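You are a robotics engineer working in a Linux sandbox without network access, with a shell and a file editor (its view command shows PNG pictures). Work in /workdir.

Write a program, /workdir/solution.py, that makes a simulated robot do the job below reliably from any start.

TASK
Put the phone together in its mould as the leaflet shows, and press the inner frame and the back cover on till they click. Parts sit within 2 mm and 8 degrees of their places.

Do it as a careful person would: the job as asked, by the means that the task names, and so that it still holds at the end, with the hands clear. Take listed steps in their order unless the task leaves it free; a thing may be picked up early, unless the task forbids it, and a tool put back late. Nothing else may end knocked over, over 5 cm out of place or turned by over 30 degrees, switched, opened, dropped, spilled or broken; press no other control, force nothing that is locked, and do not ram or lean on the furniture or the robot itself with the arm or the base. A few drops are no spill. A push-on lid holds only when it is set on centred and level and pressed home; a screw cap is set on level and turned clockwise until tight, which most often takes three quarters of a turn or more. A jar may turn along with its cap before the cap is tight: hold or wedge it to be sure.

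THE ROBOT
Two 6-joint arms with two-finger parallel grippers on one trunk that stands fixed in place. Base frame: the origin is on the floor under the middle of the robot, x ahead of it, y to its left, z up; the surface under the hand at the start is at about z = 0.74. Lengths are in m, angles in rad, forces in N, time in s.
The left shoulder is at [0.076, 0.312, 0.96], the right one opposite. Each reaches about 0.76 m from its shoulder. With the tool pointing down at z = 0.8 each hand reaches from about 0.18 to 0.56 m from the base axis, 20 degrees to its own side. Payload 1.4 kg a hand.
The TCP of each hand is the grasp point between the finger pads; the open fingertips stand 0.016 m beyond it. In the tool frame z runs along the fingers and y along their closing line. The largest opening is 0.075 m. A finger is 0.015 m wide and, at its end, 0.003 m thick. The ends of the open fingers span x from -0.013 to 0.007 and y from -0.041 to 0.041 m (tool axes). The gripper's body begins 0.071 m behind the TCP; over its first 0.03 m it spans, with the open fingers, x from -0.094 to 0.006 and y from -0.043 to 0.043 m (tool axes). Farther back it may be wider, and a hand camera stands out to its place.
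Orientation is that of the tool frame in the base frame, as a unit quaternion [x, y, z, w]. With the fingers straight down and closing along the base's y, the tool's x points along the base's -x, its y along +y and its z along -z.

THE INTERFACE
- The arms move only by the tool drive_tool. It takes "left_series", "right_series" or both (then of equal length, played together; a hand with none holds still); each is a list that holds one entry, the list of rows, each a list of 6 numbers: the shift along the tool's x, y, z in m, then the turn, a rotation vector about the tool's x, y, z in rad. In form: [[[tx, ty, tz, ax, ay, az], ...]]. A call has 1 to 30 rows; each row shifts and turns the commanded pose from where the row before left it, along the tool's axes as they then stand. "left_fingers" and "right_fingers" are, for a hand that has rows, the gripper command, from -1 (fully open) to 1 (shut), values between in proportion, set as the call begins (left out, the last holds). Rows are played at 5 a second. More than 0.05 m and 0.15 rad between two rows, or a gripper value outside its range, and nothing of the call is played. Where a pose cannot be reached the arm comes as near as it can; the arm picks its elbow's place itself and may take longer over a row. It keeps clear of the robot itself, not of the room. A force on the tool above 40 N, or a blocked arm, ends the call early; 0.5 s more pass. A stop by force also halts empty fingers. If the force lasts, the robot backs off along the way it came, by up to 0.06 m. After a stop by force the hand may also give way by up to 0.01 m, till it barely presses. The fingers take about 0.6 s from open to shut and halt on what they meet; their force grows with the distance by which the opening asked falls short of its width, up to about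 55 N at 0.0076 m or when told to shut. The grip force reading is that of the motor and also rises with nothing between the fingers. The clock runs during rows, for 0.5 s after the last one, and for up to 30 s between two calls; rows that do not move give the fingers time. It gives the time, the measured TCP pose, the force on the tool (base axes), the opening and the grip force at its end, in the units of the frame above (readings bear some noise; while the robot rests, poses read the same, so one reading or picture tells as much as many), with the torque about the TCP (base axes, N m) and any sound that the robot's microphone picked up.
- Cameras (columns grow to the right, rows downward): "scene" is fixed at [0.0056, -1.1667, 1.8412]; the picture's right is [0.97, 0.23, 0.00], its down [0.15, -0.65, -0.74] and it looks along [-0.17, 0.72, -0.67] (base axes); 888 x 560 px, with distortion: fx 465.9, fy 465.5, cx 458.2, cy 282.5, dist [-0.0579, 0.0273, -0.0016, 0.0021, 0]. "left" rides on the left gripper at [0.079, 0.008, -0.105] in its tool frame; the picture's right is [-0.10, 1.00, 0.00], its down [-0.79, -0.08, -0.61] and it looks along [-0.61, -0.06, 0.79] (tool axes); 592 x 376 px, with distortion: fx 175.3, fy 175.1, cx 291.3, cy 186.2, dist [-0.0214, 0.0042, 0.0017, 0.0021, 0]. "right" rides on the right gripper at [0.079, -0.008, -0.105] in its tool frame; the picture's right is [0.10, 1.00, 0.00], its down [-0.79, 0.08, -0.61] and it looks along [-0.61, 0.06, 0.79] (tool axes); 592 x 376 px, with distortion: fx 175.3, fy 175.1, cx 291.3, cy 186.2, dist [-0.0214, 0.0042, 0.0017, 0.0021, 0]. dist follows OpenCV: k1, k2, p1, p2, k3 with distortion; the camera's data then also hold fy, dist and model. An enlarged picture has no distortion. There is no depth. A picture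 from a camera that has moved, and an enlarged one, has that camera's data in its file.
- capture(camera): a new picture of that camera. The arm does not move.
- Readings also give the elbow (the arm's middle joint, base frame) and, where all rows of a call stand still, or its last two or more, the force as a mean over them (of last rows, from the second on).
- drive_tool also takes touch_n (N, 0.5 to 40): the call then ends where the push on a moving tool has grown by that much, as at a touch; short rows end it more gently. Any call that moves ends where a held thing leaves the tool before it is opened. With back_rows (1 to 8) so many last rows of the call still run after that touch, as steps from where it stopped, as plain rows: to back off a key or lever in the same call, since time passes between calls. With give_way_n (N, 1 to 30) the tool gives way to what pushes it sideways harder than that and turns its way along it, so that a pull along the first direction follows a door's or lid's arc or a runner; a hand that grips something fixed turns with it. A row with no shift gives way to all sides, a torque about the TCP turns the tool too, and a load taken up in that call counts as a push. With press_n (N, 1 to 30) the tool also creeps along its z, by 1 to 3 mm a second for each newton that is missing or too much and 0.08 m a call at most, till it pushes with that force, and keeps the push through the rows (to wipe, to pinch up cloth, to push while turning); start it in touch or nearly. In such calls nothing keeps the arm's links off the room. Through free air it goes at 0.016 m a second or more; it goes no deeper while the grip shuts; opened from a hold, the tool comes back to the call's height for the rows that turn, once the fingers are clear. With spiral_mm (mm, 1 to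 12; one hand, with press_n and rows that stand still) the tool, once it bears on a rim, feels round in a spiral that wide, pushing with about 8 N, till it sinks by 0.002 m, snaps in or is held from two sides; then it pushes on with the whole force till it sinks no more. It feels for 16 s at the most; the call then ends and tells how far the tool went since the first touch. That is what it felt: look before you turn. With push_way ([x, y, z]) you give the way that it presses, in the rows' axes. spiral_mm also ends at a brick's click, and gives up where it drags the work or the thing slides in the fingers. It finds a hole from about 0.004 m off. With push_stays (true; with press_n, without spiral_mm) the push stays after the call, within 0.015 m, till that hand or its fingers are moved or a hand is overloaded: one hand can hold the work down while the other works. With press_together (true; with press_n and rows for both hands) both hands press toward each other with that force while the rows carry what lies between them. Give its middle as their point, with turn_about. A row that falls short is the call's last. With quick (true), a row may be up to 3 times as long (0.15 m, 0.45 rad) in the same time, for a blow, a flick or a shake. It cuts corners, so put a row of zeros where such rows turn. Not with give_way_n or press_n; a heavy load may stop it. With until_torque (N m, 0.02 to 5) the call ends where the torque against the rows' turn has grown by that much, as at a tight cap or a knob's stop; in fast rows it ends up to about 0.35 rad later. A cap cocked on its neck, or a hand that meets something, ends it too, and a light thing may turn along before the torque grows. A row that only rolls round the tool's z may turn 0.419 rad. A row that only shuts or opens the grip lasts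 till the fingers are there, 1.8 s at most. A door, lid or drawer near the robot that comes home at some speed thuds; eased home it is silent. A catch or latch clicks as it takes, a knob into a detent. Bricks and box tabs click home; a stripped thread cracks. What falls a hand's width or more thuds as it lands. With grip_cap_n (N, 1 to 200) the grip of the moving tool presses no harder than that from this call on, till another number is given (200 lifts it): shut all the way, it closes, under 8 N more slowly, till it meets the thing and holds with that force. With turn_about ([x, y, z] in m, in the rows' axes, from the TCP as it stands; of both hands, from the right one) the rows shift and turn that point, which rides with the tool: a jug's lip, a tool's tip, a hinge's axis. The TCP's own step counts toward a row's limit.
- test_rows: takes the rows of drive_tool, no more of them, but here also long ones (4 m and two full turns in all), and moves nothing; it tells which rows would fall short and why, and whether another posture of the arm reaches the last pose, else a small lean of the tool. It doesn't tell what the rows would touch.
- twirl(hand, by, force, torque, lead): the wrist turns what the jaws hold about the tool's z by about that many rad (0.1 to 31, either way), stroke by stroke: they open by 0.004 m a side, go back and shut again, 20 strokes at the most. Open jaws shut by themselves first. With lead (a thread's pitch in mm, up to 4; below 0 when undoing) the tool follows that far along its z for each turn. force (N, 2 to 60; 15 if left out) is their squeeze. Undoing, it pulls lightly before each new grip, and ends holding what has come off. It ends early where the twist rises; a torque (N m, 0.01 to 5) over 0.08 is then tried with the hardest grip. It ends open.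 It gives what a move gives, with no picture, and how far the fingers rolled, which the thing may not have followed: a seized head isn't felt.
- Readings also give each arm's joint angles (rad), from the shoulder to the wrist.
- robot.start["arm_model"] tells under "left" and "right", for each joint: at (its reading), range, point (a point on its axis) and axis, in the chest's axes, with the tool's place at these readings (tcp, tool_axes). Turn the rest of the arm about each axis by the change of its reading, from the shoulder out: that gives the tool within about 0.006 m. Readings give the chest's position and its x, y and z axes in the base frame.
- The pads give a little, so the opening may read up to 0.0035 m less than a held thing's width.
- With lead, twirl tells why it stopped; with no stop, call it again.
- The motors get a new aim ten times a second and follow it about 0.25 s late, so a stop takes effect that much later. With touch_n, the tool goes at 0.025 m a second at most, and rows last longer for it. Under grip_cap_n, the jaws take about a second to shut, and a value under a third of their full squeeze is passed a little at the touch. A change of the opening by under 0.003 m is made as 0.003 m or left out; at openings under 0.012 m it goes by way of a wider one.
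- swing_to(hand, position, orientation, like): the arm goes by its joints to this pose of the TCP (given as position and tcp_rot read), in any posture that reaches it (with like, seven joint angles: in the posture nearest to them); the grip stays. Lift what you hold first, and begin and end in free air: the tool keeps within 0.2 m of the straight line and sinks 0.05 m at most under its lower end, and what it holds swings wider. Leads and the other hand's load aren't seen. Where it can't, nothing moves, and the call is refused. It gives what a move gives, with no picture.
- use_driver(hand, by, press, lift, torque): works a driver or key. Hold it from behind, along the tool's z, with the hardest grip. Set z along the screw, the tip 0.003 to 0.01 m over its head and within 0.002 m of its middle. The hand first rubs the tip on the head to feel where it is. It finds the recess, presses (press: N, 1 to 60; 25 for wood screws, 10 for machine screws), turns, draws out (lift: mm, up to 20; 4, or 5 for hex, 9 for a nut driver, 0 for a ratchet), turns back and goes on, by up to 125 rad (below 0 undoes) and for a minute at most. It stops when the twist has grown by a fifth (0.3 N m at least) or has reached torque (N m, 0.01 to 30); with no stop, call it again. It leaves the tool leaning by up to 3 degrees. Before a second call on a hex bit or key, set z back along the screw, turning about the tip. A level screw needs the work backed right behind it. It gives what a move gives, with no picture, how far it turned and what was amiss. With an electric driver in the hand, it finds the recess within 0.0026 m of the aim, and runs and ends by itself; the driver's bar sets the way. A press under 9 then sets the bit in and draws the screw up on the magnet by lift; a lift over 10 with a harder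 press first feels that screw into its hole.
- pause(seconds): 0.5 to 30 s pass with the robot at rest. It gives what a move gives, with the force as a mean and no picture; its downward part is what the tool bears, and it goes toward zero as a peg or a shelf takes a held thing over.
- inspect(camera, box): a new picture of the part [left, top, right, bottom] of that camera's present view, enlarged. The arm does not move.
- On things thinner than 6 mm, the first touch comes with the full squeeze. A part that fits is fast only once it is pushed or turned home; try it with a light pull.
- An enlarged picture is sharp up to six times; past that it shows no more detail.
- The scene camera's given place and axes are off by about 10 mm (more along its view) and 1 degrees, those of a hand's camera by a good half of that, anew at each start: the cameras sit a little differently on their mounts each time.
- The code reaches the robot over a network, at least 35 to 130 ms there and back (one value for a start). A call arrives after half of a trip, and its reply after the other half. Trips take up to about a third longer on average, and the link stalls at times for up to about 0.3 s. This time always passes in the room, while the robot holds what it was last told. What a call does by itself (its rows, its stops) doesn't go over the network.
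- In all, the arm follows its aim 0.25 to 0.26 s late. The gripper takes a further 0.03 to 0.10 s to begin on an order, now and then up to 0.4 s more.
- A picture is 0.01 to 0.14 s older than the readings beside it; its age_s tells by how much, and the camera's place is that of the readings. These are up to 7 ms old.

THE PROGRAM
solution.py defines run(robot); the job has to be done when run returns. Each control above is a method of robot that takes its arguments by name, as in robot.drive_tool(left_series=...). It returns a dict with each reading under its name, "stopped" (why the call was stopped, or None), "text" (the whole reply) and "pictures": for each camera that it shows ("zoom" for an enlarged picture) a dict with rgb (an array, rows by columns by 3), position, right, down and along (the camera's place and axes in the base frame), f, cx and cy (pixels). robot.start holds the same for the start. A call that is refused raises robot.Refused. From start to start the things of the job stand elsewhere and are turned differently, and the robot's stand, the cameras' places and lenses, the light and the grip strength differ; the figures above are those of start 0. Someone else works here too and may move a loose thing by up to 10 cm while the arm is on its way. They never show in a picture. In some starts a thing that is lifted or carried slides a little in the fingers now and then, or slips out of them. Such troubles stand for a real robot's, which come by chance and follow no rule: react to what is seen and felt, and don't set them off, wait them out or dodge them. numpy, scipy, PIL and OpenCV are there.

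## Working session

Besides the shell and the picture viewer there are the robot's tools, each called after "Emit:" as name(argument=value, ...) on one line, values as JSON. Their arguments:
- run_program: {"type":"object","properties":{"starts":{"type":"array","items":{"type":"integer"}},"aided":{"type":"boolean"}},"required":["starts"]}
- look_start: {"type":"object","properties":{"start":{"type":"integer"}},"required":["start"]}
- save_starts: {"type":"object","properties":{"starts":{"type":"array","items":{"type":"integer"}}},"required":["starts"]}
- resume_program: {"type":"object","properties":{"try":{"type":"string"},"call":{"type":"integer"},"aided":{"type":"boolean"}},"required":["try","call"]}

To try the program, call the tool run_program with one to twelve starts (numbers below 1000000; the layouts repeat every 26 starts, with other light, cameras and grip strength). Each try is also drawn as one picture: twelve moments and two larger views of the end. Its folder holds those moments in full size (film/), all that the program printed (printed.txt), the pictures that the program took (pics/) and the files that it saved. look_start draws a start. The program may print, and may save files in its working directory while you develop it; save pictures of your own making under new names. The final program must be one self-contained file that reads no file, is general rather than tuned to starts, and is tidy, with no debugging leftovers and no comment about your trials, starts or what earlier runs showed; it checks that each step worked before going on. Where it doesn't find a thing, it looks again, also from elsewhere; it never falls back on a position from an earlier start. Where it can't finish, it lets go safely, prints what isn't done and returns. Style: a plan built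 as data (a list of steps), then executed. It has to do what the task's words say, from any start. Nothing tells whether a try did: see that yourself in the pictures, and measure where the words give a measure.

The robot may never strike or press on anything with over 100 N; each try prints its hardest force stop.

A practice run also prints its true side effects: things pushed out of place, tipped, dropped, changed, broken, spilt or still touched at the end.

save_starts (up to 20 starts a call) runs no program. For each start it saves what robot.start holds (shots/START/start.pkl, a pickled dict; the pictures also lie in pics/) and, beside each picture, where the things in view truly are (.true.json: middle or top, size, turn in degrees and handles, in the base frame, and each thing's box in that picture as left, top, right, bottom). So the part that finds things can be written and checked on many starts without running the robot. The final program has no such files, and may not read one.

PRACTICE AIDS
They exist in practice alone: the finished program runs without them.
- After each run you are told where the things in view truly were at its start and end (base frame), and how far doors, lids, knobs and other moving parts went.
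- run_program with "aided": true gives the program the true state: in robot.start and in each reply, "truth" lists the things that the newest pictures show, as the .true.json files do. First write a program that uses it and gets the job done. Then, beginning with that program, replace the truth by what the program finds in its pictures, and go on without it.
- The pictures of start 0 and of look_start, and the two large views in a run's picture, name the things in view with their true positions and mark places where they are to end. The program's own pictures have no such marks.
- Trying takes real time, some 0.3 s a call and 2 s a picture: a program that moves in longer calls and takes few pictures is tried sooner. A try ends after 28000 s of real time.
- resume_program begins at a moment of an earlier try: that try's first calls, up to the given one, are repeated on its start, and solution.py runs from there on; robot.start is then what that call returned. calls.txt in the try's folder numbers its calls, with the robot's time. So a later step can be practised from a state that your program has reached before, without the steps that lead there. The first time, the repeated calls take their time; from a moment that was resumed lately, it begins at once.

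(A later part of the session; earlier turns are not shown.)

```bash
cd /workdir; cat src/50_bench.py
```

```text
# ---------------------------------------------------------------- the bench as the cameras see it

TRANSIT = 21.0    # the height at which the fingertips pass over everything on the mat


def raised(T, height):
    return pose((0, 0, height)) @ T


def at_transit(tool):
    return raised(tool, TRANSIT - carry(tool, (0, 0, TIP))[2])


def levelled(T, z):
    return flat(*T[:2, 3], z, yaw_of(T))


def lies_flat(part, T):
    return np.abs(T[2, :2]) @ part.size[:2] < 1.5


class Bench:
    """Keeps track of the arms, the mould and the parts."""
    SPOTS = [[(0, 0), (-140, 0), (140, 0)], [(-190, -90), (0, -90), (190, -90)], [(190, 90), (0, 90), (-190, 90)]]

    def __init__(self, robot):
        self.robot, self.belief = robot, Belief()
        self.poses = self.belief.poses
        self.belief.put("mat", np.eye(4), np.zeros(6))
        self.mats = self.find_mats()
        self.arms = [Arm(robot, side, self.mats[0]) for side in ("right", "left")]
        self.active, self.mould_known, self.stocked, self.was_low = None, False, False, False
        self.loose, self.fitted, self.stands, self.setbacks = set(), set(), {}, 0
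        # The part in the active hand, where and how it was taken, its pose in the tool's frame, and how it then looked.
        self.held = self.taken_at = self.grip = self.in_hand = self.held_view = None

    @property
    def mould(self):
        return self.poses["mould"]

    @property
    def mould_edges(self):
        return MOULD + chassis_edges(self.fitted)

    def seat(self, part):
        return self.mould @ part.seat

    def over_mould(self, point, margin=0.0):
        return self.mould_known and (np.abs(carry(inv(self.mould), point)[:2]) < (75 + margin, 34 + margin)).all()

    def known_parts(self):
        return {part: self.seat(part) if part in self.fitted else self.poses[part]
                for part in PARTS if part in self.fitted | self.loose}

    def part_solids(self, without=None):
        return [part.solid @ inv(T) for part, T in self.known_parts().items() if part is not without]

    def obstacles(self, without=None):
        stands = [block(0, 0, *np.multiply(part.size[:2], 0.75), MAT - PEDESTAL, 0) @ inv(T) for part, T in self.stands.items()]
        return GROUND + stands + placed(WALLS + GUIDES, self.mould) + self.part_solids(without)

    # -- taking bearings

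    def find_mats(self):
        """Rough work frames from the first pictures, the likeliest first."""
        found = []
        for name, data in self.robot.start["pictures"].items():
            eye = from_axes([data["right"], data["down"], data["along"]], 1000 * np.array(data["position"]))
            solids = [] if name == "scene" else placed(hand_solids(WIDEST), inv(camera_mount(name)))
            found.append(Sight([Picture(data)], inv(eye), solids).locate(
                MAT_EDGE, MAT_PAINT, np.array([450.0, 0]), 420, 740 - TABLE, np.arange(-np.pi, 0, 3 * DEG), 0.08)[0])
        return [f.T for f in sorted(found, key=lambda f: -f.share)]

    def acquire(self, arm):
        """Finds the mat with this arm's camera, and how that camera sits."""
        for point, frame in itertools.product(((0, 0), (70, -40), (-70, -40), (0, 60)), self.mats):
            arm.errors = Errors(arm.chain, frame)
            arm.go(self.viewpoint(arm, point, 150))
            arm.calibrated = arm.calibrated or arm.calibrate()
            self.clear_view()
            eye = inv(arm.tool @ arm.mount)
            sight = Sight([arm.picture(carry(eye, area(-330, 330, -220, 220, MAT)))], eye, self.blinds())
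            rough = sight.locate(MAT_EDGE, MAT_PAINT, np.zeros(2), 150, 0, np.arange(-20, 21) * DEG, 0.12)[0].T
            starts = [rough @ pose((x, y, 0)) for x in range(-70, 71, 35) for y in (-35, 0, 35)] + [np.eye(4)]
            found = max((sight.fit(MAT_EDGE, T, [30, 30, 10, 0.04, 0.04, 0.1], narrowing(25, 0.8), grain=0.5)
                         for T in starts), key=lambda f: f.count)
            if arm.calibrated and found.share > 0.85 and found.count > 150:
                self.mats.insert(0, levelled(frame @ found.T, frame[2, 3]))
                arm.errors, arm.sighted = Errors(arm.chain, self.mats[0]), True
                self.belief.reset(arm, Errors.DOUBT)
                self.belief.expect(arm, "mat")
                self.belief.learn(arm, "mat", arm.mount @ eye @ found.T, found.doubt)
                return
        raise Trouble("the mat was not found")

    def lose_track(self):
        """Gives up the places of the things on the mat or, if none are left to give up, that of the mat."""
        if not self.loose and not self.mould_known:
            for arm in self.arms:
                arm.sighted = False
        self.loose, self.mould_known, self.stocked = set(), False, False

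    def clear_view(self):
        if not self.held:
            self.active.fingers(WIDEST)

    def blinds(self):
        """What hides things from the active camera, in its frame."""
        arm = self.active
        return arm.solids + (placed([hull(self.held.box(0.8))], inv(arm.mount) @ self.in_hand) if self.held else [])

    def shown(self, thing, model, camera=None):
        """What the active camera, where it is or at another pose, would see of a thing's edges."""
        arm, T = self.active, self.poses[thing]
        camera = arm.tool @ arm.mount if camera is None else camera
        eye = camera[:3, 3]
        points = carry(T, model.seen_from(carry(inv(T), eye)))
        guides = placed(GUIDES, self.mould) if self.mould_known else []
        seen = carry(inv(camera), points)
        return model[arm.in_view(seen) & ~hidden(seen, np.zeros(3), self.blinds())
                     & ~hidden(points, eye, guides, -0.3) & ~hidden(points, eye, self.part_solids(thing), 0.7)]

    def observe(self, sight, thing, model, reach, grain=0.1, share=0.6, shift=0.0):
        """Corrects the belief and the sight by a thing that shows where it is due, or a shift from there, if it does."""
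        if len(model.cues) < 12:
            return False
        arm, T = self.active, self.poses[thing]
        doubt = self.belief.expect(arm, thing)
        if shift:
            found = sight.seek(model, T, doubt, reach, grain, shift)
        else:
            found = sight.fit(model, T, doubt, narrowing(reach), grain=grain)
        if found.share < share or found.count < 12:
            return False
        self.belief.learn(arm, thing, arm.mount @ sight.T @ found.T, found.doubt)
        sight.T = inv(arm.tool @ arm.mount)
        return True

    def sight(self, points, details):
        """Pictures of some points together, and of further sets of points enlarged."""
        arm = self.active
        if len(points) < 25:
            raise Trouble("the camera has nothing to take its bearings from")
        eye = inv(arm.tool @ arm.mount)
        return Sight([arm.picture(carry(eye, p), 6) for p in (points, *details)], eye, self.blinds())

    def orient(self, sight, thing, models, reach, grain, shift):
        """Observes a thing that gives the hand its bearings, by one of its models, with more and more doubt in the arm's readings."""
        for more, share in ((0, 0.62), (2, 0.55), (6, 0.45)):
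            self.belief.blur(self.active, np.r_[more * Errors.BACKLASH, np.zeros(len(Errors.DOUBT) - 6)])
            if any(self.observe(sight, thing, model, reach, grain, share, shift) for model in models):
                return True
        return False

    def bearings_by_mould(self, details):
        model = self.shown("mould", self.mould_edges)
        sight = self.sight(carry(self.mould, model.corners[:, 0]), details)
        if not self.orient(sight, "mould", [model], 1, 0.1, 2):
            self.mould_known = False
            raise Trouble("the mould is not where it was")
        self.observe(sight, "mat", self.shown("mat", MAT_EDGE), 1, 0.5, 0.7)
        return sight

    def bearings_by_mat(self, details, target):
        """Fits the mat and what lies on it as one, and then each thing by itself. Parts seen at a low slant are left out."""
        eye = (self.active.tool @ self.active.mount)[:3, 3]
        near = [part for part in PARTS if part in self.loose and unit(eye - self.poses[part][:3, 3])[2] > 0.6]
        marks = [("mat", MAT_EDGE, 0.5)] + [("mould", MOULD, 0.25)] * self.mould_known
        marks += [(part, part.edges.thinned(20 + int(sum(part.size) / 2)), 0.35) for part in near]
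        models = [self.shown(thing, model).moved(self.poses[thing]) for thing, model, _ in marks]
        sight = self.sight(join(models).corners[:, 0], details)
        if not self.orient(sight, "mat", [join(models), join(models[:1 + self.mould_known])], 2, 0.6, 1):
            self.lose_track()
            raise Trouble("the things on the mat are not where they were")
        for thing, model, grain in marks + [("mat", RULER, 0.25)]:
            if thing in self.loose:
                self.belief.blur(thing, (0.1, 0.1, 0, 0, 0, 0.002))
            if thing is not target:
                self.observe(sight, thing, self.shown(thing, model), 1.2, grain, 0.65)
        return sight

    def look(self, *details, target=None, reach=3.0):
        """Takes the active hand's bearings, and those of a part that lies within reach of its pose."""
        arm = self.active
        self.belief.blur(arm, arm.errors.drift(arm.q))
        if target:
            details = [carry(self.poses[target], target.box(reach + 2))]
        middle = details[0].mean(0) if details else arm.tip
        by_mould = self.over_mould(middle, 17) and arm.tip[2] < 80
        if self.mould_known:
            low = by_mould and arm.tip[2] < TRANSIT - 6
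            self.belief.blur("mould", np.array([1, 1, 0, 0, 0, 0.007]) * (0.3 if low or self.was_low else 0.05))
            self.was_low = low
        sight = self.bearings_by_mould(details) if by_mould else self.bearings_by_mat(details, target)
        if target:
            model = self.shown(target, target.marks if self.over_mould(middle) else target.edges)
            if not self.observe(sight, target, model, 1, 0.15, 0.75, reach / 3):
                self.belief.blur(target, (2, 2, 0, 0, 0, 0.06 if target.symmetry else 0))
                if not self.observe(sight, target, model, 1, 0.15, 0.55, reach / 3):
                    self.loose.discard(target)
                    self.fitted.discard(target)
                    raise Trouble(f"the {target.name} is not where it was")
        sight.solids = arm.solids
        return sight

    def suppose(self, part, T, shift, height, tilt, turn):
        """Starts afresh on a part's pose, with these doubts."""
        self.belief.put(part, T, [shift, shift, height, tilt, tilt, turn if part.symmetry else 0])

    # -- getting about

    def use(self, arm):
        if arm is not self.active:
            self.park()
            self.active = arm
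        if not arm.sighted:
            self.acquire(arm)
        return arm

    def park(self):
        arm, self.active = self.active, None
        if arm:
            if arm.sighted:
                self.rise(arm, 70)
            rest = arm.chain.solve(pose((250, np.sign(arm.chain.points[0, 1]) * 440, 970)) @ DOWN)
            arm.follow(arm.path(arm.q, rest, 40))

    def rise(self, arm, height):
        """Straight up, till the fingertips are at least at this height."""
        if arm.tip[2] < height - 3:
            first = [raised(arm.tool, k) for k in (1.5, 4, 8) if arm.tip[2] + k < min(height - 2, 18)]
            arm.go(*map(arm.within_reach, first + [raised(arm.tool, height - arm.tip[2])]), step=15)

    def travel(self, goal):
        """Up, across and down to a tool pose."""
        arm = self.active
        tip = carry(goal, (0, 0, TIP))
        if np.linalg.norm(tip[:2] - arm.tip[:2]) > 6 or np.linalg.norm(twist(inv(goal) @ arm.tool)[3:]) > 0.1:
            self.rise(arm, TRANSIT)
            arm.go(arm.within_reach(raised(goal, max(TRANSIT - tip[2], 0))), arch=0.2)
            if tip[2] >= TRANSIT - 3:
                return
        arm.go(goal, step=7)

    def viewpoint(self, arm, point, height):
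        """A tool pose with the fingertips at this height from which the camera sees a point steeply, clear of the fingers."""
        axis = carry(inv(arm.errors.frame()), arm.chain.points[0])[:2]
        out = np.array(point[:2]) - axis
        for tilt in np.arange(0, 40, 2) * DEG:
            lean = pose((0, 0, height), (0, -tilt, 0)) @ pose((0, 0, TIP)) @ DOWN
            x, _, z = (lean @ arm.mount)[:3, 3]
            distance = max(np.linalg.norm(out) - x - z * np.tan(22 * DEG + tilt), 200)
            T = flat(*(axis + unit(out) * distance), 0, np.arctan2(out[1], out[0])) @ lean
            if distance < 400 or arm.strain(T) < 5:
                break
        return arm.within_reach(T)

    def nearest_arm(self, point):
        spot = carry(self.mats[0], (*point[:2], 0))
        return min(self.arms, key=lambda arm: np.linalg.norm((spot - arm.chain.points[0])[:2]) - 40 * (arm is self.active))

    # -- finding things

    def survey(self, x, y):
        """A sight of the bench round a point, with that point. It also finds the mould, if that is wanted and there."""
        arm = self.use(self.active if self.held else self.nearest_arm((x, y)))
        self.travel(self.viewpoint(arm, (x, y), 150))
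        self.clear_view()
        sight = self.look(*[area(x, x + 115 * a, y, y + 125 * b, PEDESTAL, 2) for a, b in CORNERS])
        if not self.mould_known:
            self.spot_mould(sight, np.array([x, y], float))
        return sight, np.array([x, y], float)

    def spot_mould(self, sight, middle):
        fits, doubt = [], [10, 10, 1, 0.005, 0.005, 0.1]
        rough = sight.locate(PLATE, PLATE_PAINT, middle, 170, 0, np.arange(-np.pi / 2, np.pi / 2, 2 * DEG), 0.3)[0].T
        for T in (rough, rough @ flat(0, 0, 0, np.pi)):
            T = sight.fit(MOULD, T, doubt, narrowing(5, 0.8)).T
            fits.append(sight.fit(self.mould_edges, T, doubt, (0.7, 0.5, 0.4)))
        if "mould" in self.poses:
            best = max(fits, key=lambda f: np.cos(yaw_of(f.T) - yaw_of(self.mould)))
        else:
            best = max(fits, key=lambda f: f.count)
        if best.count > 150:
            self.belief.put("mould", levelled(best.T, 0), [3, 3, 0, 0, 0, 0.02])
            self.mould_known = self.observe(sight, "mould", self.shown("mould", MOULD), 2, 0.2, shift=1)

    def find_mould(self):
        for spot in ((0, 0), (-90, -30), (90, -30), (0, 70), (0, -90)):
            if not self.mould_known:
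                self.survey(*spot)
        if not self.mould_known:
            raise Trouble("the mould was not found")

    def candidates(self, part, surveys, turn, height):
        """Where the part may lie, the likeliest first. Its turn and height may be off from those on its stand by so much."""
        model, found = part.edges, []
        scale = np.clip(30 / model.radius, 0.5, 1.8)
        step, turn = 1.5 / scale / model.radius, min(turn, np.pi / part.symmetry) if part.symmetry else 0
        yaws = yaw_of(self.mould) + np.arange(-turn, turn + step / 2, step)
        paint = part.paint + [(BLUE, ring(part.size[0] + 7, part.size[1] + 7, 0))]
        for (sight, middle), corner in itertools.product(surveys, CORNERS):
            found += [(sight, f) for f in sight.locate(model, paint, middle + 60 * np.array(corner), 62, PEDESTAL, yaws, scale)]
        others = [T[:2, 3] for other, T in self.known_parts().items() if other is not part]
        found = [(sight, f) for sight, f in found if all(np.linalg.norm(f.T[:2, 3] - other) > 5 for other in others)]
        fits = []
        for sight, rough in sorted(found, key=lambda pair: -pair[1].share)[:8]:
            ray = rough.T[:3, :3].T @ unit(sight.eye - rough.T[:3, 3])
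            along = np.r_[ray * height / ray[2], 0, 0, 0]
            doubt = covariance([1.2, 1.2, 0.1, 0.005, 0.005, 0.05 if part.symmetry else 1e-4]) + np.outer(along, along)
            fine = sight.seek(model, rough.T, doubt, 1)
            if all(np.linalg.norm(fine.T[:2, 3] - f.T[:2, 3]) > 3 for f in fits):
                fits.append(Fit(fine.T, (rough.share + fine.share) / 2))
        return sorted(fits, key=lambda f: -f.share)

    def take_stock(self):
        """Finds the mould, and the parts that lie on their stands."""
        surveys = [self.survey(*spot) for spot in self.SPOTS[0]]
        self.find_mould()
        for part in sorted(set(PARTS) - self.fitted, key=lambda part: -np.prod(part.size)):
            for found in self.candidates(part, surveys, 12 * DEG, 0.3)[:1]:
                T = levelled(found.T, PEDESTAL)
                if found.share > 0.6 and np.linalg.norm((self.stands.setdefault(part, T) - T)[:2, 3]) < 5:
                    self.suppose(part, T, 1, 0, 0, 0.03)
                    self.loose.add(part)
        self.stocked = True

    def find(self, part):
        """Looks for a part that may lie anyhow: first round where it was last, then all over the mat."""
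        last, barren = [[self.poses[part][:2, 3]]] if part in self.poses else [], []
        for spots in last + self.SPOTS:
            surveys = [self.survey(*spot) for spot in spots]
            self.find_mould()
            for found in self.candidates(part, surveys, np.pi, 6)[:2]:
                if found.share > 0.45 and all(np.linalg.norm(found.T[:2, 3] - spot) > 4 for spot in barren):
                    barren.append(found.T[:2, 3])
                    if self.confirm(part, found.T):
                        return
        raise Trouble(f"the {part.name} was not found")

    def confirm(self, part, T):
        """Whether a close look bears out that the part lies near T; if so, it is taken to lie where it was seen."""
        self.suppose(part, T, 2.5, 5, 0.08, 0.05)
        try:
            T = self.examine(part, 4)
        except Trouble:
            return False
        if lift_over(carry(T, [part.top]), GROUND + placed(WALLS, self.mould) + self.part_solids(part), 0, 0) > 0:
            return False
        level = min((TABLE, MAT, PEDESTAL, 0), key=lambda z: abs(z - T[2, 3]))
        if abs(level - T[2, 3]) < 1.4 and lies_flat(part, T):
            self.suppose(part, levelled(T, level), 1, 0, 0, 0.02)
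        self.loose.add(part)
        return True

    def examine(self, part, reach):
        """Measures a part from two sides."""
        middle = self.poses[part][:3, 3]
        if not self.active or np.linalg.norm(self.active.tip[:2] - middle[:2]) > max(part.size) / 2 + 8:
            self.travel(self.viewpoint(self.use(self.nearest_arm(middle)), middle, TRANSIT + 10))
        arm = self.active
        self.rise(arm, TRANSIT)
        arm.fingers(WIDEST)
        first = unit(self.look(target=part, reach=reach).eye - middle)

        def worth(T):
            camera = T @ arm.mount
            count = len(self.shown(part, part.marks.thinned(30), camera).cues)
            bearings = len(self.shown("mould", MOULD, camera).cues) if self.over_mould(middle) else 1
            ray = unit(camera[:3, 3] - middle)
            return count * bearings * ray[2] * min(np.linalg.norm(ray - first), 0.45) * (arm.room(T) > 0.1)
        ways = [(70 * np.cos(a), 70 * np.sin(a), 0) for a in np.arange(0, 360, 30) * DEG]
        self.travel(max((pose(way) @ arm.tool for way in ways), key=worth))
        self.look(target=part, reach=reach / 2)
        return self.poses[part]
```

```bash
cd /workdir; cat src/60_job.py
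```

```text
# ---------------------------------------------------------------- handling the parts

@dataclass
class Grip:
    """In a part's frame: spot, level between the fingertips with y across the jaws, and the tool's pose there."""
    spot: np.ndarray
    tool: np.ndarray
    width: float
    depth: float
    cost: float
    arm: Arm = None


def leaning(pitch, roll=0.0, width=0.0):
    """A tool pose over the origin that leans forward and aside, with the higher fingertip level with it."""
    return (pose((8 * np.sin(pitch), 0, FRONT * np.sin(pitch) - width / 2 * abs(np.sin(roll))), (roll, 0, 0))
            @ pose(turn=(0, -pitch, 0)) @ pose((0, 0, TIP)) @ DOWN)


def lean_cost(degrees):
    return 0.06 * degrees + 0.004 * degrees ** 2


def grips(part):
    """All ways of taking a part, each with how awkward it is."""
    for (rank, (x, y, *size, low, top)), quarter in itertools.product(enumerate(part.holds), range(4)):
        length, width = size[quarter % 2], size[1 - quarter % 2]
        if width > WIDEST - 4.5 or rank and quarter % 2 == 0:
            continue
        for pitch, roll in itertools.product(range(0, 37, 3), (0, -2, 2, -4, 4) if width > 50 else (0,)):
            lean = leaning(pitch * DEG, roll * DEG, width)
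            for share in np.arange(-4, 6 if 20 < length < 30 and pitch < 15 else 5) / 10:
                spot = flat(x, y, low, quarter * np.pi / 2) @ pose((share * length, 0, 0))
                cost = lean_cost(pitch) + 0.5 * abs(roll) + 6 * abs(share) + (width > 69) + 4 * rank
                yield Grip(spot, spot @ lean, width, top - low, cost)


class Hands(Bench):
    """Carries out the steps. Each goes on from wherever an earlier attempt at it has left things."""
    SPARE = 4.0    # the least by which the fingers open wider than a part that they go for

    # -- choosing a grip

    def lying(self, part):
        """The pose of a loose part, without a tilt that is too slight to be sure of."""
        T = self.poses[part]
        return levelled(T, T[2, 3]) if lies_flat(part, T) else T

    def lift_at_part(self, part, grip, spare, solids):
        points = finger_points(grip.width, min(grip.width + spare, WIDEST))
        return lift_over(carry(self.lying(part) @ grip.tool, points), solids, 0.5, 0.35)

    def lift_at(self, T, tool, width, spare, solids):
        """How far above a pose the fingers can open round a part. tool: their pose in the part's frame."""
        points = finger_points(width, min(width + spare, WIDEST))
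        return lift_over(carry(T @ tool, points), solids, 0.6, 0.3)

    def choose_grip(self, part, goal):
        """The least awkward way to take a part and bring it to a pose."""
        options, solids = [], self.obstacles(part)
        for grip in grips(part):
            lift = self.lift_at_part(part, grip, self.SPARE, solids)
            if grip.depth - lift > 0.7:
                grip.spot, grip.tool = raised(grip.spot, lift), raised(grip.tool, lift)
                grip.cost += 4 * lift + max(self.lift_at(goal, grip.tool, grip.width, 2.5, solids), part.hover)
                options.append(grip)
        best = Grip(None, None, 0, 0, np.inf)
        for grip, arm in itertools.product(sorted(options, key=lambda grip: grip.cost), self.arms):
            cost = grip.cost + 0.3 * (arm is not self.active)
            for T, weight in ((self.lying(part), 0.6), (goal, 1)):
                if cost + 2 < best.cost:
                    cost += weight * arm.strain(raised(T @ grip.tool, 12))
                else:
                    cost = np.inf
            if cost < best.cost:
                best = replace(grip, cost=cost, arm=arm)
        if not best.arm:
            self.loose.remove(part)
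            raise Trouble(f"there is no way to take the {part.name}")
        return best

    # -- taking and putting

    def home_in(self, aim, points, tolerance, look):
        """Hops till a look bears out that points lie within tolerance of where they belong. aim() gives
        the pose that is wanted for their frame, and how that frame rides with the tool."""
        arm = self.active

        def miss():
            goal, riding = aim()
            return (np.abs(carry(inv(goal) @ arm.tool @ riding, points) - points) / tolerance).max()

        def wanted(height):
            goal, riding = aim()
            return raised(goal, height) @ inv(riding)
        arm.go(wanted(8), step=7)
        arm.take_aim()
        arm.hop(wanted(4))
        look()
        for count in range(48):
            arm.hop(wanted(0))
            limit = 1 + count / 70
            if miss() < limit or count % 10 == 9:
                look()
                if miss() < 1.25 * limit:
                    return
        raise Trouble("the hand did not come to rest where it should")

    def pick(self, part, goal):
        grip, solids = self.choose_grip(part, goal), self.obstacles(part)
        arm, tips = self.use(grip.arm), inv(grip.tool) @ grip.spot
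        self.travel(at_transit(self.lying(part) @ grip.tool))
        spare = next((s for s in (20, 14, 10, 7) if self.lift_at_part(part, grip, s + 3, solids) < 0.1), self.SPARE)
        arm.fingers(min(grip.width + spare, WIDEST))
        self.look(target=part, reach=5)
        self.home_in(lambda: (self.lying(part) @ grip.spot, tips), area(-3, 3, -grip.width / 2, grip.width / 2, 0, 2),
                     (1.1 + grip.width / 50, 0.8 + grip.width / 100, 0.5), lambda: self.look(target=part))
        T, before = self.lying(part), arm.tip
        self.loose.remove(part)
        self.stands.setdefault(part, T)
        arm.grip((6,) if part.small else (6, 25))
        if abs(arm.opening + 1 - grip.width) > 1.5:
            raise Trouble(f"the fingers did not shut on the {part.name}")
        self.suppose_gripped(part, T, grip, arm.tip - before)
        sight = self.look(target=part)
        too_high = (inv(self.poses[part] @ grip.spot) @ arm.tool @ tips)[2, 3]
        if not part.small and not -2 < too_high < grip.depth - 0.45:
            raise Trouble(f"the fingers have a poor hold on the {part.name}")
        self.held, self.taken_at, self.grip, self.in_hand = part, T, grip, inv(arm.tool) @ self.poses[part]
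        self.held_view = self.view_of_held(sight).T

    def suppose_gripped(self, part, T, grip, move):
        """Where a part is once the jaws have shut. They centre it and may flick it up and tilt it, but they hardly
        shift it along their pads. It may or may not have gone along with a move that the hand made meanwhile."""
        span = min(part.size[:2])
        rise, tilt = min(8 / span, 0.7), min(1 / span, 0.08) if lies_flat(part, T) else 0.08
        axes = np.kron(np.eye(2), grip.spot[:3, :3])
        doubt = axes @ covariance([0.25, 1, 1.7 * rise, tilt, tilt, 0.03 if part.symmetry else 0]) @ axes.T
        along, middle = np.r_[move @ T[:3, :3] / 2, 0, 0, 0], np.eye(6)
        middle[0, 4], middle[1, 3] = -part.size[2] / 2, part.size[2] / 2
        self.belief.put(part, pose(move / 2 + (0, 0, rise)) @ T, middle @ doubt @ middle.T + np.outer(along, along))

    def view_of_held(self, sight):
        """How the held part seems to have slid and turned about the fingertips."""
        tips = pose((0, 0, TIP))
        model, T = self.held.marks.moved(inv(tips) @ self.in_hand), self.active.tool @ tips
        found = sight.seek(model, T, [1.2, 0.05, 1.2, 0.002, 0.03, 0.002], 0.8)
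        return replace(found, T=inv(T) @ found.T)

    def see_held(self):
        """Takes bearings, and keeps track of the part in the fingers."""
        tips = pose((0, 0, TIP))
        sight = self.look(carry(self.active.tool @ self.in_hand, self.held.box(4)))
        found = self.view_of_held(sight)
        if found.share < 0.45 or not self.holding():
            raise Trouble(f"the {self.held.name} has slipped")
        change = found.T @ inv(self.held_view)
        doubt = 2 * found.doubt + covariance([0.1, 0.1, 0.1, 0.005, 0.005, 0.005])
        if twist(change) @ np.linalg.solve(doubt, twist(change)) > 16:
            self.in_hand = tips @ change @ inv(tips) @ self.in_hand
            self.held_view = self.view_of_held(sight).T

    def holding(self):
        return abs(self.active.opening + 1 - self.grip.width) < 2

    def righted(self):
        """The held part's pose in the tool's frame. A small one counts as untilted, as it rights itself when let go."""
        tilt = twist(self.grip.tool @ self.in_hand)[3:] * (1, 1, 0)
        return self.in_hand @ about(np.eye(4), (0, 0, self.held.size[2] / 2), -tilt.clip(-0.15, 0.15) * self.held.small)

    def set_down(self, target, hover, tolerance):
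        """Lets the held part go as low over the pose target() as the fingers allow, but no lower than hover."""
        part, width = self.held, self.grip.width
        self.travel(at_transit(target() @ inv(self.righted())))
        self.see_held()

        def lift(spare=2.5):
            return max(self.lift_at(target(), inv(self.righted()), width, spare, self.obstacles(part)), hover)
        self.home_in(lambda: (raised(target(), lift() + 0.3), self.righted()), part.box()[:4], tolerance, self.see_held)
        self.let_go(next((spare for spare in (8, 5) if lift(spare + 2) <= lift()), 2))

    def place(self, part):
        self.set_down(lambda: self.seat(part), part.hover, (0.8, 0.8, 1.3) if part.proud else (0.45, 0.45, 1.0))
        self.fitted.add(part)

    def let_go(self, spare):
        self.poses[self.held], self.held = self.active.tool @ self.in_hand, None
        self.active.fingers(min(np.ceil(self.grip.width + spare), WIDEST))

    def put_down(self, T):
        self.set_down(lambda: T, 0.7, (1, 1, 1.2))
        self.rise(self.active, TRANSIT)

    # -- seeing parts home

    def offset(self, part):
        """Measures a part in the mould: its pose relative to its seat."""
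        self.suppose(part, raised(self.seat(part), part.proud), 1, 1,
                     min(2 / min(part.size[:2]), 0.15), min(1 / max(part.size), 0.06))
        T = self.examine(part, 3)
        return inv(self.seat(part)) @ T

    def bear_on(self, part, point, opening, forces, least_pitch):
        """Sets the fingertips on a point in the frame of a part's seat, and pushes with forces given in that frame."""
        options, guides = [], placed(GUIDES, self.mould)
        for arm, quarter, pitch in itertools.product(self.arms, range(0, 4, 2 if opening else 1), range(least_pitch, 34, 3)):
            tool = flat(*point, quarter * np.pi / 2) @ pose((FRONT - 8 * np.sin(pitch * DEG), 0, 0)) @ leaning(pitch * DEG)
            T = self.seat(part) @ tool
            cost = lean_cost(pitch) + arm.strain(raised(T, 12)) + 0.3 * (arm is not self.active)
            options.append((cost + 5 * lift_over(carry(T, finger_points(opening, opening)), guides, 0.8, 0.5), arm, tool))
        _, arm, tool = min(options, key=lambda option: option[0])
        self.use(arm)
        self.travel(at_transit(self.seat(part) @ tool))
        arm.fingers(opening)
        self.look()
        touch = inv(tool) @ pose(point)
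        self.home_in(lambda: (self.seat(part) @ pose(np.add(point, (0, 0, 1.5))), touch),
                     area(0, 0, -opening / 2, opening / 2, 0, 2), (1, 0.8, 1.5), self.look)
        arm.go(raised(self.seat(part) @ tool, -1), step=1.5, free=False)
        arm.push(carry(self.seat(part), point), np.array(forces) @ self.mould[:3, :3].T)
        self.rise(arm, TRANSIT)

    def coax(self, part, offset):
        """With the shut fingers on its top, slides a part that rests on something toward its seat."""
        way = unit(part.shy - offset[:2, 3])
        self.bear_on(part, carry(offset, part.top), 0, [(0, 0, -5), (*(4.5 * way), -6), (0, 0, -7), (0, 0, 1)], 9)

    def secure(self, part):
        """Makes sure that a part that was let go over its place lies in it."""
        for attempt in range(3):
            offset, corners = self.offset(part), part.box()[:4]
            moved = carry(offset, corners) - corners - (0, 0, part.proud)
            aside, above = np.abs(moved[:, :2]).max(), moved[:, 2].max()
            limits = np.array((1.5, 0.7 + 0.25 * self.setbacks) if part.proud else (1.1, 1.1)) * (1 + 0.12 * attempt)
            if ((aside, above) < limits).all():
                return
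            if aside > 5 or attempt == 2:
                break
            self.coax(part, offset)
        self.fitted.remove(part)
        self.loose.add(part)
        raise (Setback if part is FRAME else Trouble)(f"the {part.name} does not lie in its place")

    def latched(self, lid):
        return sum(arm.clicks for arm in self.arms) > LIDS.index(lid)

    # -- the steps

    def do(self, step):
        if not self.stocked and not self.held:
            self.take_stock()
        self.find_mould()
        step.action(self, *step.arguments)

    def lay(self, part):
        if part not in self.known_parts() and part is not self.held:
            self.find(part)
            if np.abs(carry(inv(self.seat(part)) @ self.poses[part], part.box()) - part.box()).max() < 4:
                self.loose.remove(part)
                self.fitted.add(part)
        if part in self.loose:
            self.pick(part, self.seat(part))
        if part is self.held:
            self.place(part)
        self.secure(part)

    def check(self, *parts):
        """Looks once more at parts that lie in the mould, and sees to those that no longer seem to be in place."""
        points = np.concatenate([carry(self.seat(part), part.box(3)) for part in parts])
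        self.travel(self.viewpoint(self.use(self.nearest_arm(points.mean(0))), points.mean(0), 45))
        self.active.fingers(WIDEST)
        sight = self.look(points)
        for part in parts:
            found = sight.seek(part.marks, self.seat(part), [0.8, 0.8, 0.05, 0.005, 0.005, 0.02 if part.symmetry else 1e-4], 0.8)
            if part not in self.fitted or found.share < 0.55 or np.abs((found.T - self.seat(part))[:2, 3]).max() > 1.2:
                self.lay(part)

    def nudge(self, part, way):
        """Slides a part within the play of its pocket."""
        way = unit(np.array(way))
        for attempt in range(3):
            offset = self.offset(part)
            if offset[:2, 3] @ way > 0.4 - 0.15 * attempt:
                return
            self.bear_on(part, carry(offset, part.top), 0, [(0, 0, -4), (*(4.5 * way), -5), (*(2 * way), 5)], 9)
        self.secure(part)

    def press(self, lid, opening):
        """Presses the frame or the cover on in its middle, with the fingers so far apart."""
        for attempt in range(3):
            if attempt or lid not in self.fitted:
                self.lay(lid)
            self.bear_on(lid, (0, 0, lid.size[2] + lid.proud), opening, [(0, 0, -force) for force in (16, 24, 30, 34, 0)], 0)
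            if self.latched(lid):
                return
            if lid is COVER and not self.latched(FRAME):
                break
        raise Setback(f"the {lid.name} does not hold")

    def take_off(self, lid):
        """Takes the frame or the cover out of the mould, if it lies there."""
        for part in self.fitted.intersection(LIDS):
            if not self.latched(part):
                self.suppose(part, raised(self.seat(part), part.proud), 1, 0.5, 0.01, 0.01)
                self.fitted.remove(part)
                self.loose.add(part)
        if lid not in self.loose and lid is not self.held:
            self.find(lid)
        if lid in self.loose and self.over_mould(self.poses[lid][:3, 3]):
            self.pick(lid, self.stands[lid])
        if lid is self.held:
            self.put_down(self.stands[lid])
            self.find(lid)

    def finish(self):
        self.park()
        if not self.latched(COVER):
            raise Setback("the phone has come open again")

    def recover(self, attempt):
        """Gets the active hand clear after trouble. It keeps a part that is still in its grip, but not for long."""
        arm = self.active
        if not arm or not arm.sighted:
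            return
        if self.held and not self.holding():
            self.let_go(self.SPARE)
        if not self.held and arm.tip[2] < TRANSIT - 3 and arm.opening > 3:
            arm.fingers(min(arm.opening + 4, WIDEST))
        self.rise(arm, TRANSIT)
        if self.held and attempt % 3 == 2:
            self.put_down(self.taken_at)


# ---------------------------------------------------------------- the job

@dataclass
class Step:
    text: str
    action: object
    arguments: tuple = ()
    unless: Part = FRAME    # the step is left out once this has latched


FILLING = [Step(f"lay the {part.name} in", Hands.lay, (part,)) for part in INNER_PARTS]
CLOSING = [
    Step("check the parts at the camera end", Hands.check, tuple(part for part in INNER_PARTS if part.place[0] > 0)),
    Step("check the other parts", Hands.check, tuple(part for part in INNER_PARTS if part.place[0] < 0)),
    Step("nudge the loudspeaker clear of the frame's corner", Hands.nudge, (LOUDSPEAKER, (1, 1))),
    Step("lay the inner frame on", Hands.lay, (FRAME,)),
    Step("press the inner frame on", Hands.press, (FRAME, 63.5)),
    Step("lay the back cover on", Hands.lay, (COVER,), COVER),
    Step("press the back cover on", Hands.press, (COVER, 0), COVER),
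    Step("take the hands away", Hands.finish, (), None),
]
REOPENING = [Step(f"take the {lid.name} off again", Hands.take_off, (lid,), lid) for lid in (COVER, FRAME)]
ATTEMPTS, SETBACKS = 9, 4


def trouble_with(robot, action, *arguments):
    """Does something, and returns what went wrong with it, if anything."""
    try:
        action(*arguments)
    except (Trouble, robot.Refused, np.linalg.LinAlgError) as trouble:
        print("Trouble:", trouble)
        return trouble
    return None


def execute(robot, hands, plan):
    """Works through a plan, and returns the steps that could not be done."""
    attempt = 0
    while plan and attempt < ATTEMPTS:
        step = plan[0]
        needed = not (step.unless and hands.latched(step.unless))
        trouble = trouble_with(robot, hands.do, step) if needed else None
        if trouble is None:
            plan, attempt = plan[1:], 0
        elif isinstance(trouble, Setback) and hands.setbacks < SETBACKS:
            plan, attempt = REOPENING + CLOSING, 0
            hands.setbacks += 1
        else:
            trouble_with(robot, hands.recover, attempt)
            attempt += 1
    return plan


def run(robot):
    hands = Hands(robot)
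    for arm in hands.arms:
        hands.active = arm
        trouble_with(robot, hands.park)
    left = execute(robot, hands, FILLING + CLOSING)
    if hands.held and trouble_with(robot, hands.put_down, hands.taken_at) and hands.held:
        trouble_with(robot, hands.let_go, 8)
    trouble_with(robot, hands.park)
    print("Not done: " + "; ".join(step.text for step in left) if left else "The phone is put together.")
```

```bash
cd /workdir; cat src/30_kin.py; sed -n 1,202p src/20_models.py
```

```text
# ---------------------------------------------------------------- kinematics

class Chain:
    """The six joints of an arm, as its readings describe them."""
    JOINTS = [0, 1, 3, 4, 5, 6]

    def __init__(self, start, side):
        model = start["arm_model"][side]
        chest = pose(1000 * np.array(start["chest position"]))
        self.zero = np.array(model["at"])[self.JOINTS]
        self.low, self.high = np.array(model["range"])[self.JOINTS].T
        self.points = carry(chest, 1000 * np.array(model["point"])[self.JOINTS])
        self.axes = unit(np.array(model["axis"])[self.JOINTS])
        self.tool = chest @ from_axes(model["tool_axes"], 1000 * np.array(model["tcp"]))

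    def links(self, q):
        T, frames = np.eye(4), []
        for point, axis, angle in zip(self.points, self.axes, q - self.zero):
            step = pose(turn=axis * angle)
            step[:3, 3] = point - step[:3, :3] @ point
            T = T @ step
            frames.append(T)
        return np.array(frames)

    def forward(self, q):
        return self.links(q)[-1] @ self.tool

    def with_slopes(self, q):
        """The tool's pose, and its shift and turn (base axes) for each joint."""
        frames = self.links(q)
        T = frames[-1] @ self.tool
        axes = np.einsum("nij,nj->ni", frames[:, :3, :3], self.axes)
        points = np.einsum("nij,nj->ni", frames[:, :3, :3], self.points) + frames[:, :3, 3]
        return T, np.r_[np.cross(axes, T[:3, 3] - points).T, axes.T]

    def guess(self, T):
        """A posture with the elbow up from which to solve for T."""
        out = T[:2, 3] - self.points[0, :2]
        bearing, way = np.arctan2(out[1], out[0]), np.sign(self.axes[0, 2])
        return np.array([bearing * way, 0.9, 1.2, 1.0, np.pi / 2, wrap(bearing - yaw_of(T) - np.pi) * way])

    def solve(self, goal, q=None):
        """Joint angles for a tool pose, or None if it is out of reach."""
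        q = self.guess(goal) if q is None else np.array(q, float)
        weights = np.array([1, 1, 1, 200, 200, 200])
        for _ in range(25):
            T, slopes = self.with_slopes(q)
            turn = cv2.Rodrigues(goal[:3, :3] @ T[:3, :3].T)[0].ravel()
            miss = np.r_[goal[:3, 3] - T[:3, 3], turn] * weights
            if np.abs(miss).max() < 0.005:
                return q
            slopes = slopes * weights[:, None]
            step = np.linalg.solve(slopes.T @ slopes + np.eye(6), slopes.T @ miss)
            q = q + step / max(1, np.abs(step).max() / 0.4)
        return None

    def room(self, q):
        """How far (rad) a posture is from the joints' ends and from a stretched elbow."""
        return -1.0 if q is None else min((q - self.low).min(), (self.high - q).min(), q[2] - 0.3)


class Errors:
    """The way in which an arm's true pose in the work frame differs from its readings: the joints' offsets,
    their sag under the arm's weight, the camera's skew about the fingertips, and the work frame's place."""
    OFFSET, SAG, SKEW, WORK = slice(0, 6), slice(6, 12), slice(12, 14), slice(14, 18)
    DOUBT = np.r_[[1.2 * DEG] * 5, 4 * DEG, [0.8 * DEG] * 6, [0.5 * DEG] * 2, 20, 20, 3, 5 * DEG]
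    BACKLASH = np.array([0.1, 0.05, 0.05, 0.05, 0.05, 0.05]) * DEG

    def __init__(self, chain, work):
        self.chain, self.work, self.last = chain, work, None
        self.x = np.zeros(len(self.DOUBT))

    def frame(self, x=None):
        return self.work @ flat(*(self.x if x is None else x)[self.WORK])

    def offsets(self, q, x):
        return x[self.OFFSET] + x[self.SAG] * self.chain.with_slopes(q)[1][2] / 400

    def skew(self, x):
        return about(np.eye(4), (0, 0, TIP), (*x[self.SKEW], 0))

    def tool(self, q, x=None):
        x = self.x if x is None else x
        return inv(self.frame(x)) @ self.chain.forward(q + self.offsets(q, x)) @ self.skew(x)

    def posture(self, T):
        """The joint readings at which the tool truly has the pose T, or None."""
        true = self.chain.solve(self.frame() @ T @ inv(self.skew(self.x)))
        if true is None:
            return None
        return true - self.offsets(true - self.offsets(true, self.x), self.x)

    def drift(self, q):
        """How far the errors may have changed on the way since the last sighting."""
        way = np.zeros(6) if self.last is None else np.abs(q - self.last)
        self.last = q
        return np.r_[self.BACKLASH + 0.25 * DEG * np.sqrt(way + 0.3 * way.max()), np.zeros(len(self.x) - 6)]


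class Belief:
    """One Kalman filter for the errors of the arms and the poses of the things on the bench."""

    def __init__(self):
        self.P, self.slots, self.poses = np.zeros((0, 0)), {}, {}

    def reset(self, member, doubt):
        if member not in self.slots:
            self.slots[member] = slice(len(self.P), len(self.P) + len(doubt))
            self.P = np.pad(self.P, (0, len(doubt)))
        self.P[self.slots[member]] = self.P[:, self.slots[member]] = 0
        self.blur(member, doubt)

    def blur(self, member, doubt):
        self.P[self.slots[member], self.slots[member]] += covariance(doubt)

    def put(self, thing, T, doubt):
        self.poses[thing] = T
        self.reset(thing, doubt)

    def expect(self, arm, thing):
        """The covariance of a thing's pose as seen from an arm's tool."""
        def seen(x):
            return inv(arm.errors.tool(arm.q, x)) @ self.poses[thing]
        x = arm.errors.x
        back, self.H = inv(seen(x)), np.zeros((6, len(self.P)))
        self.H[:, self.slots[arm]] = np.array([twist(back @ seen(x + e)) for e in 1e-5 * np.eye(len(x))]).T / 1e-5
        self.H[:, self.slots[thing]] = np.eye(6)
        return self.H @ self.P @ self.H.T

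    def learn(self, arm, thing, seen, doubt):
        """Takes in the thing's pose as seen from the tool, and the doubt to which the expected one has shrunk."""
        before = self.H @ self.P @ self.H.T
        gain = self.P @ self.H.T @ np.linalg.inv(before)
        for _ in range(3):
            change = gain @ twist(inv(self.poses[thing]) @ arm.tool @ seen)
            for member, slot in self.slots.items():
                if member in self.poses:
                    self.poses[member] = self.poses[member] @ pose(*change[slot].reshape(2, 3))
                else:
                    member.errors.x = member.errors.x + change[slot]
        self.P = self.P - gain @ (before - doubt) @ gain.T
        self.P = (self.P + self.P.T) / 2

# ---------------------------------------------------------------- the phone

TABLE, MAT, PEDESTAL, FLOOR, RIB_TOP, RIM_TOP, GUIDE_TOP = -13.0, -10.0, -3.2, 2.0, 3.8, 4.5, 10.0
PLAY = 0.3
BLUE, METAL, BLACK = (15, 75, 170), (150, 158, 172), (36, 38, 44)
CORNERS = list(itertools.product((-1, 1), repeat=2))


@dataclass(eq=False)
class Part:
    """A part's frame has its origin in the middle of its underside."""
    name: str
    size: tuple
    place: tuple
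    paint: list
    marks: Edges           # the edges that show against any ground
    outline: Edges = None  # those that its pocket hides
    symmetry: int = 1      # how many of its turns look alike; 0 for all
    ribs: str = ""         # the sides on which its pocket's rib stands free
    holds: list = None     # what it can be taken by, the best first: x, y, length, width, the fingertips' height, top
    bulk: tuple = None     # where it has its full height: x, y, length, width
    top: tuple = None      # a point on which it can be pushed
    proud: float = 0.0     # how far it stands above its place till it is pressed on
    hover: float = 2.2     # how far above its place it is let go, if the fingers have room
    shy: tuple = (0, 0)    # the side of its place on which it is least likely to catch on something

    def __post_init__(self):
        self.holds = self.holds or [(0, 0, *self.size[:2], 0.45, self.size[2])]
        self.top = self.top or (0, 0, self.size[2])
        self.edges, self.small = self.marks + self.outline if self.outline else self.marks, max(self.size) < 20
        self.seat, self.solid = flat(*self.place), block(*(self.bulk or (0, 0, *self.size[:2])), 0, self.size[2])

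    def box(self, margin=0.0):
        w, h = np.array(self.size[:2]) / 2 + margin
        return np.r_[area(-w, w, -h, h, 0, 2), area(-w, w, -h, h, self.size[2], 2)]


def logic_board():
    shields = [patch(-2.9, 13, *span, [(0, 3.5)], ANY) for span in ((4.6, 16.4), (-17.4, 1.4))]
    plugs = [patch(-13.5, -11.75, *span, [(0, 2.55)], WARM, 0.5, sides="NSE") for span in ((7.5, 14.65), (-4.55, 2.65))]
    return Part("logic board", (30, 39, 3.5), (45, -11, FLOOR),
                [((45, 95, 65), area(-13, -5, -18, 18, 1)), (METAL, area(-1, 11, -15, 14, 3))],
                join(shields + plugs), rect(0, 0, 30, 39, [(0, 0.5), (0, 1.3)], GREEN, 2),
                ribs="NE", holds=[(0, 0, 30, 39, -0.35, 1.3)], bulk=(5, -0.5, 16, 34), top=(3, -4, 3.5))


def charging_board():
    marks = (patch(-11.9, -0.75, 5.05, 10.95, [(0, 1.4), (0, 3.9)], DARK, step=0.7, sides="NSE")
             + patch(-12, -5.2, -11.9, -4.35, [(0, 1.4), (0, 3.9)], ANY, 1.5, 0.7, "NSE"))
    return Part("charging board", (24, 28, 4), (-59, 16.5, FLOOR),
                [((190, 140, 50), area(1, 10, -12, 12, 1)), (BLACK, area(-10, -2, 6.5, 9.5, 4, 2))],
                marks, rect(0, 0, 24, 28, [(0, 0.5), (0, 1.2)], WARM, 2, 1),
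                ribs="S", holds=[(0, 0, 24, 28, -0.25, 1.3)], bulk=(-6.5, -0.6, 11, 23), top=(3, 0, 1.3))


def camera(name, width, height, can, lens, x, y, ribs):
    marks = (disc(0, 0, lens, [(0, can + 0.2), (0, height)], DARK, 32)
             + rect(0, 0, width - 0.2, width - 0.2, [(0, can)], ANY, step=width / 14))
    return Part(name, (width, width, height), (x, y, FLOOR),
                [(BLACK, ring(0.58 * lens, 0.58 * lens, height, 3)), (METAL, ring(0.78 * width, 0.78 * width, can, 2))],
                marks, symmetry=4, ribs=ribs, holds=[(0, 0, width, width, can / 5 - 0.3, can)])


def sounder(name, size, height, plate, x, y):
    return Part(name, (*size, height), (x, y, FLOOR),
                [(BLACK, ring(*np.add(size, plate) / 2, height)), (METAL, ring(*np.multiply(plate, 0.6), height, 3))],
                rect(0, 0, *plate, [(0, height)], BRIGHT, 1.3, sum(plate) / 35),
                rect(0, 0, *size, [(0, 0.4), (0, height - 0.4)], DARK, 1.2, sum(size) / 30), symmetry=2, ribs="N")


def motor():
    return Part("motor", (10, 10, 4), (-59, -4.7, FLOOR), [((145, 35, 35), area(-2, 2, -2, 2, 4))],
                disc(0, 0, 7.6, [(0, 4)], RED, 32) + disc(0, 0, 10.05, [(0, 3.55)], ANY, 32), symmetry=0, ribs="EW")


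def battery():
    marks = patch(-5.37, 25, -22.5, -13.44, [(0, 3.95)], BRIGHT) + rect(33, 9, 4, 36, [(0, 4)], WARM, 0, 1, "W")
    outline = (rect(-2, 0, 66, 55.6, [(0, 0.3), (0, 3.7)], DARK, 2, 2, "NSW")
               + rect(33, 0, 4, 56, [(0, 0), (0, 4)], WARM, 2, 2, "E"))
    return Part("battery", (70, 56, 4), (-8, 0, FLOOR),
                [(BLACK, area(-31, 27, -9, 24, 4)), ((190, 165, 50), area(33, 33, 0, 25, 4))], marks, outline)


def inner_frame():
    contacts = [rect(x, y, 3.25, 2.3, [(0, 4.5)], WARM, 0.5, 1) for x in (-67.85, -49.9, 67.55) for y in (-5.8, -25.8)]
    outline = (rect(0, 0, 149.1, 67.5, [(0, 1.4), (0, 3.95), (-0.7, 4.3)], DARK, 9, 3)
               + rect(-7.5, 0, 73.4, 64.9, [(0, 4), (0, 4.1)], WARM, 7, 3, "EW", True))
    return Part("inner frame", (150, 68, 4.5), (0, 0, 3.5),
                [((42, 48, 90), np.r_[area(-71, -48, 0, 28, 4.5), area(31, 70, 5, 9, 4.5)]),
                 ((105, 112, 150), area(38, 55, -21, -2, 4.5))],
                join(contacts) + patch(34.65, 58.7, -24.85, 1.17, [(0, 4.5)], BRIGHT), outline,
                holds=[(0, 0, 150, 68, 0.8, 4.5), (51.9, 0, 45.4, 20, 0.35, 4.5)], top=(35, 5, 4.5), proud=1.3, hover=4.2,
                shy=(-0.7, -0.7))


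def back_cover():
    marks = (patch(34.67, 72.4, 9.68, 30.4, [(0, 1.5), (0, 3.4)], ANY, 4.5)
             + disc(45, 21, 9, [(0, 3.6)], BRIGHT) + disc(63.5, 21, 12.15, [(0, 3.6)], BRIGHT)
             + rect(0, 0, 150, 68, [(0, 0), (0, 1.5)], WARM, 9, 2.5))
    return Part("back cover", (150, 68, 1.5), (0, 0, 7.5),
                [((200, 105, 60), area(-68, 68, -28, 4, 1.5, 5)), (BLACK, area(53, 55, 12, 29, 3.4, 3))], marks,
                holds=[(0, 0, 150, 68, -1.5, 1.5), (53.5, 17.5, 36, 5, 1.7, 3.5)], proud=1.3)


LOUDSPEAKER = sounder("loudspeaker", (24, 19), 4.4, (15.05, 13.5), -59, -21.5)
INNER_PARTS = [
    logic_board(), charging_board(),
    camera("large camera", 15, 5.4, 3.85, 11.95, 63.5, 21, "SW"),
    camera("small camera", 11, 5.05, 3.6, 8.3, 45, 21, "NSEW"),
    sounder("earpiece", (8.5, 15), 4, (5.35, 10.55), 67.5, -21),
    camera("selfie camera", 8, 4.1, 2.9, 5.45, 67.5, -3.5, "NS"),
    motor(), LOUDSPEAKER, battery(),
]
FRAME, COVER = LIDS = [inner_frame(), back_cover()]
PARTS = INNER_PARTS + LIDS
GUIDES = [solid for a, b in CORNERS for solid in (block(69 * a, 37.3 * b, 24.6, 6, 0, GUIDE_TOP),
                                                  block(78.3 * a, 28.8 * b, 6, 23, 0, GUIDE_TOP))]
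WALLS = ([block(0, 0, 184, 102, MAT, 0), block(0, 0, 150, 68, 0, RIB_TOP)]
         + [block(0, 33 * side, 150, 2, 0, RIM_TOP) for side in (-1, 1)]
         + [block(74 * side, 0, 2, 68, 0, RIM_TOP) for side in (-1, 1)])
GROUND = [block(0, 0, 480, 270, TABLE, MAT), block(0, 0, 4000, 4000, TABLE - 20, TABLE)]


def guide_edges():
    wall, found = [(0, 0), (0, GUIDE_TOP)], []
    for a, b in CORNERS:
        found += [line((58 * a, 40.3 * b), (79 * a, 40.3 * b), (0, b), wall, DARK, 2),
                  line((81.3 * a, 18.5 * b), (81.3 * a, 38 * b), (a, 0), wall, DARK, 2),
                  line((56.7 * a, 37.3 * b), (56.7 * a, 39.5 * b), (-a, 0), wall, DARK, 1),
                  line((78.3 * a, 17.4 * b), (80.5 * a, 17.4 * b), (0, -b), wall, DARK, 1)]
    return join(found)


def chassis_edges(filled):
    """The edges that the chassis shows with these parts in it."""
    found = [rect(-8, 16 * side, 60, 9, [(0, FLOOR + 0.05)], BRIGHT, step=2) for side in (-1, 1)]
    found.append(rect(0, 0, 150, 68, [(0, 0), (0, RIM_TOP - 0.8), (-0.7, RIM_TOP - 0.1)], DARK, trim=20, step=2.5))
    for part in INNER_PARTS:
        box = (*part.place[:2], part.size[0] + 2 * PLAY, part.size[1] + 2 * PLAY)
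        step = 1.2 + part.size[0] / 40
        if part not in filled:
            found.append(rect(*box, [(0, FLOOR), (0, FLOOR + 1.3), (-0.6, RIB_TOP)], DARK, 1.2, step, hole=True))
        if part.ribs:
            found.append(rect(*box, [(1, FLOOR), (1, RIB_TOP)], DARK, 0.5, step, part.ribs))
    return join(found)


PLATE = rect(0, 0, 184, 102, [(-0.87, -0.2), (-0.1, -0.97)], WARM, trim=8, step=2.5)
MOULD = PLATE + guide_edges()
PLATE_PAINT = [(METAL, ring(172, 92, 0)), (BLUE, ring(205, 122, MAT))]
MAT_EDGE = rect(0, 0, 479.8, 269.7, [(0, -11.9), (0, -10.7)], COOL, trim=10, step=3)
RULER = edges(np.c_[np.linspace(-220, 220, 89), np.full(89, -126)], np.tile((1, 0), (89, 1)), [(0, MAT - 0.1)], STROKE)
MAT_PAINT = [(BLUE, ring(440, 230, MAT, 7)), (BLUE, ring(360, 160, MAT))]


# ---------------------------------------------------------------- the hand, in the tool's frame

TIP, WIDEST = 16.0, 75.0
FACE, FRONT, BACK = 5.05, 7.0, -8.0    # the x of a finger's front as it is seen, and of its pad's two edges
DOWN = pose(turn=(0, np.pi, 0))
# Cross-sections of a finger: z, the x of its back, its thickness.
FINGER = np.array([(TIP, -6.52, 2.69), (-11.7, -29.7, 7.53), (-30, -45, 14.95), (-71, -80, 32)])


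def finger_corners(opening, side, section):
    z, back, thickness = FINGER[section]
    pad = opening / 2 + 0.13
    return np.array([(x, side * y, z) for x in (FACE, back) for y in (pad, pad + thickness)])


def finger_edges(opening):
    found = []
    for side in (-1, 1):
        tip, knee, root = (finger_corners(opening, side, k) for k in range(3))
        outward = np.array([0.0, side, 0])
        found += [ridge(tip[1], knee[1], outward, 20), ridge(knee[1], root[1], outward, 20),
                  ridge(tip[0], tip[1], np.array([0.5, 0, 1]), 6),
                  ridge(tip[0], tip[2], -outward, 10), ridge(tip[2], knee[2], -outward, 20)]
    return join(found)


def finger_points(closed, opened):
    """Points of the space that the fingers' ends sweep between two openings."""
    points = []
    for z in TIP - np.array([0, 1.5, 3, 5, 8, 12, 20]):
        back, thickness = (np.interp(-z, -FINGER[:, 0], FINGER[:, k]) for k in (1, 2))
        points.append(area(min(back, BACK), FRONT, closed / 2, opened / 2 + thickness, z, 5))
    return np.concatenate(points + [p * (1, -1, 1) for p in points])


def hand_solids(opening):
    fingers = [hull(np.r_[finger_corners(opening, side, k), finger_corners(opening, side, k + 1)])
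               for side in (-1, 1) for k in range(3)]
    return fingers + [block(-44, 0, 100, 90, -200, -71)]


def camera_mount(side):
    s = 1 if side == "right" else -1
    return from_axes([[0.0967 * s, 0.9953, 0], [-0.7871, 0.0768 * s, -0.6121], [-0.6092, 0.0588 * s, 0.7908]],
                     (79, -7.4 * s, -104.75))
```

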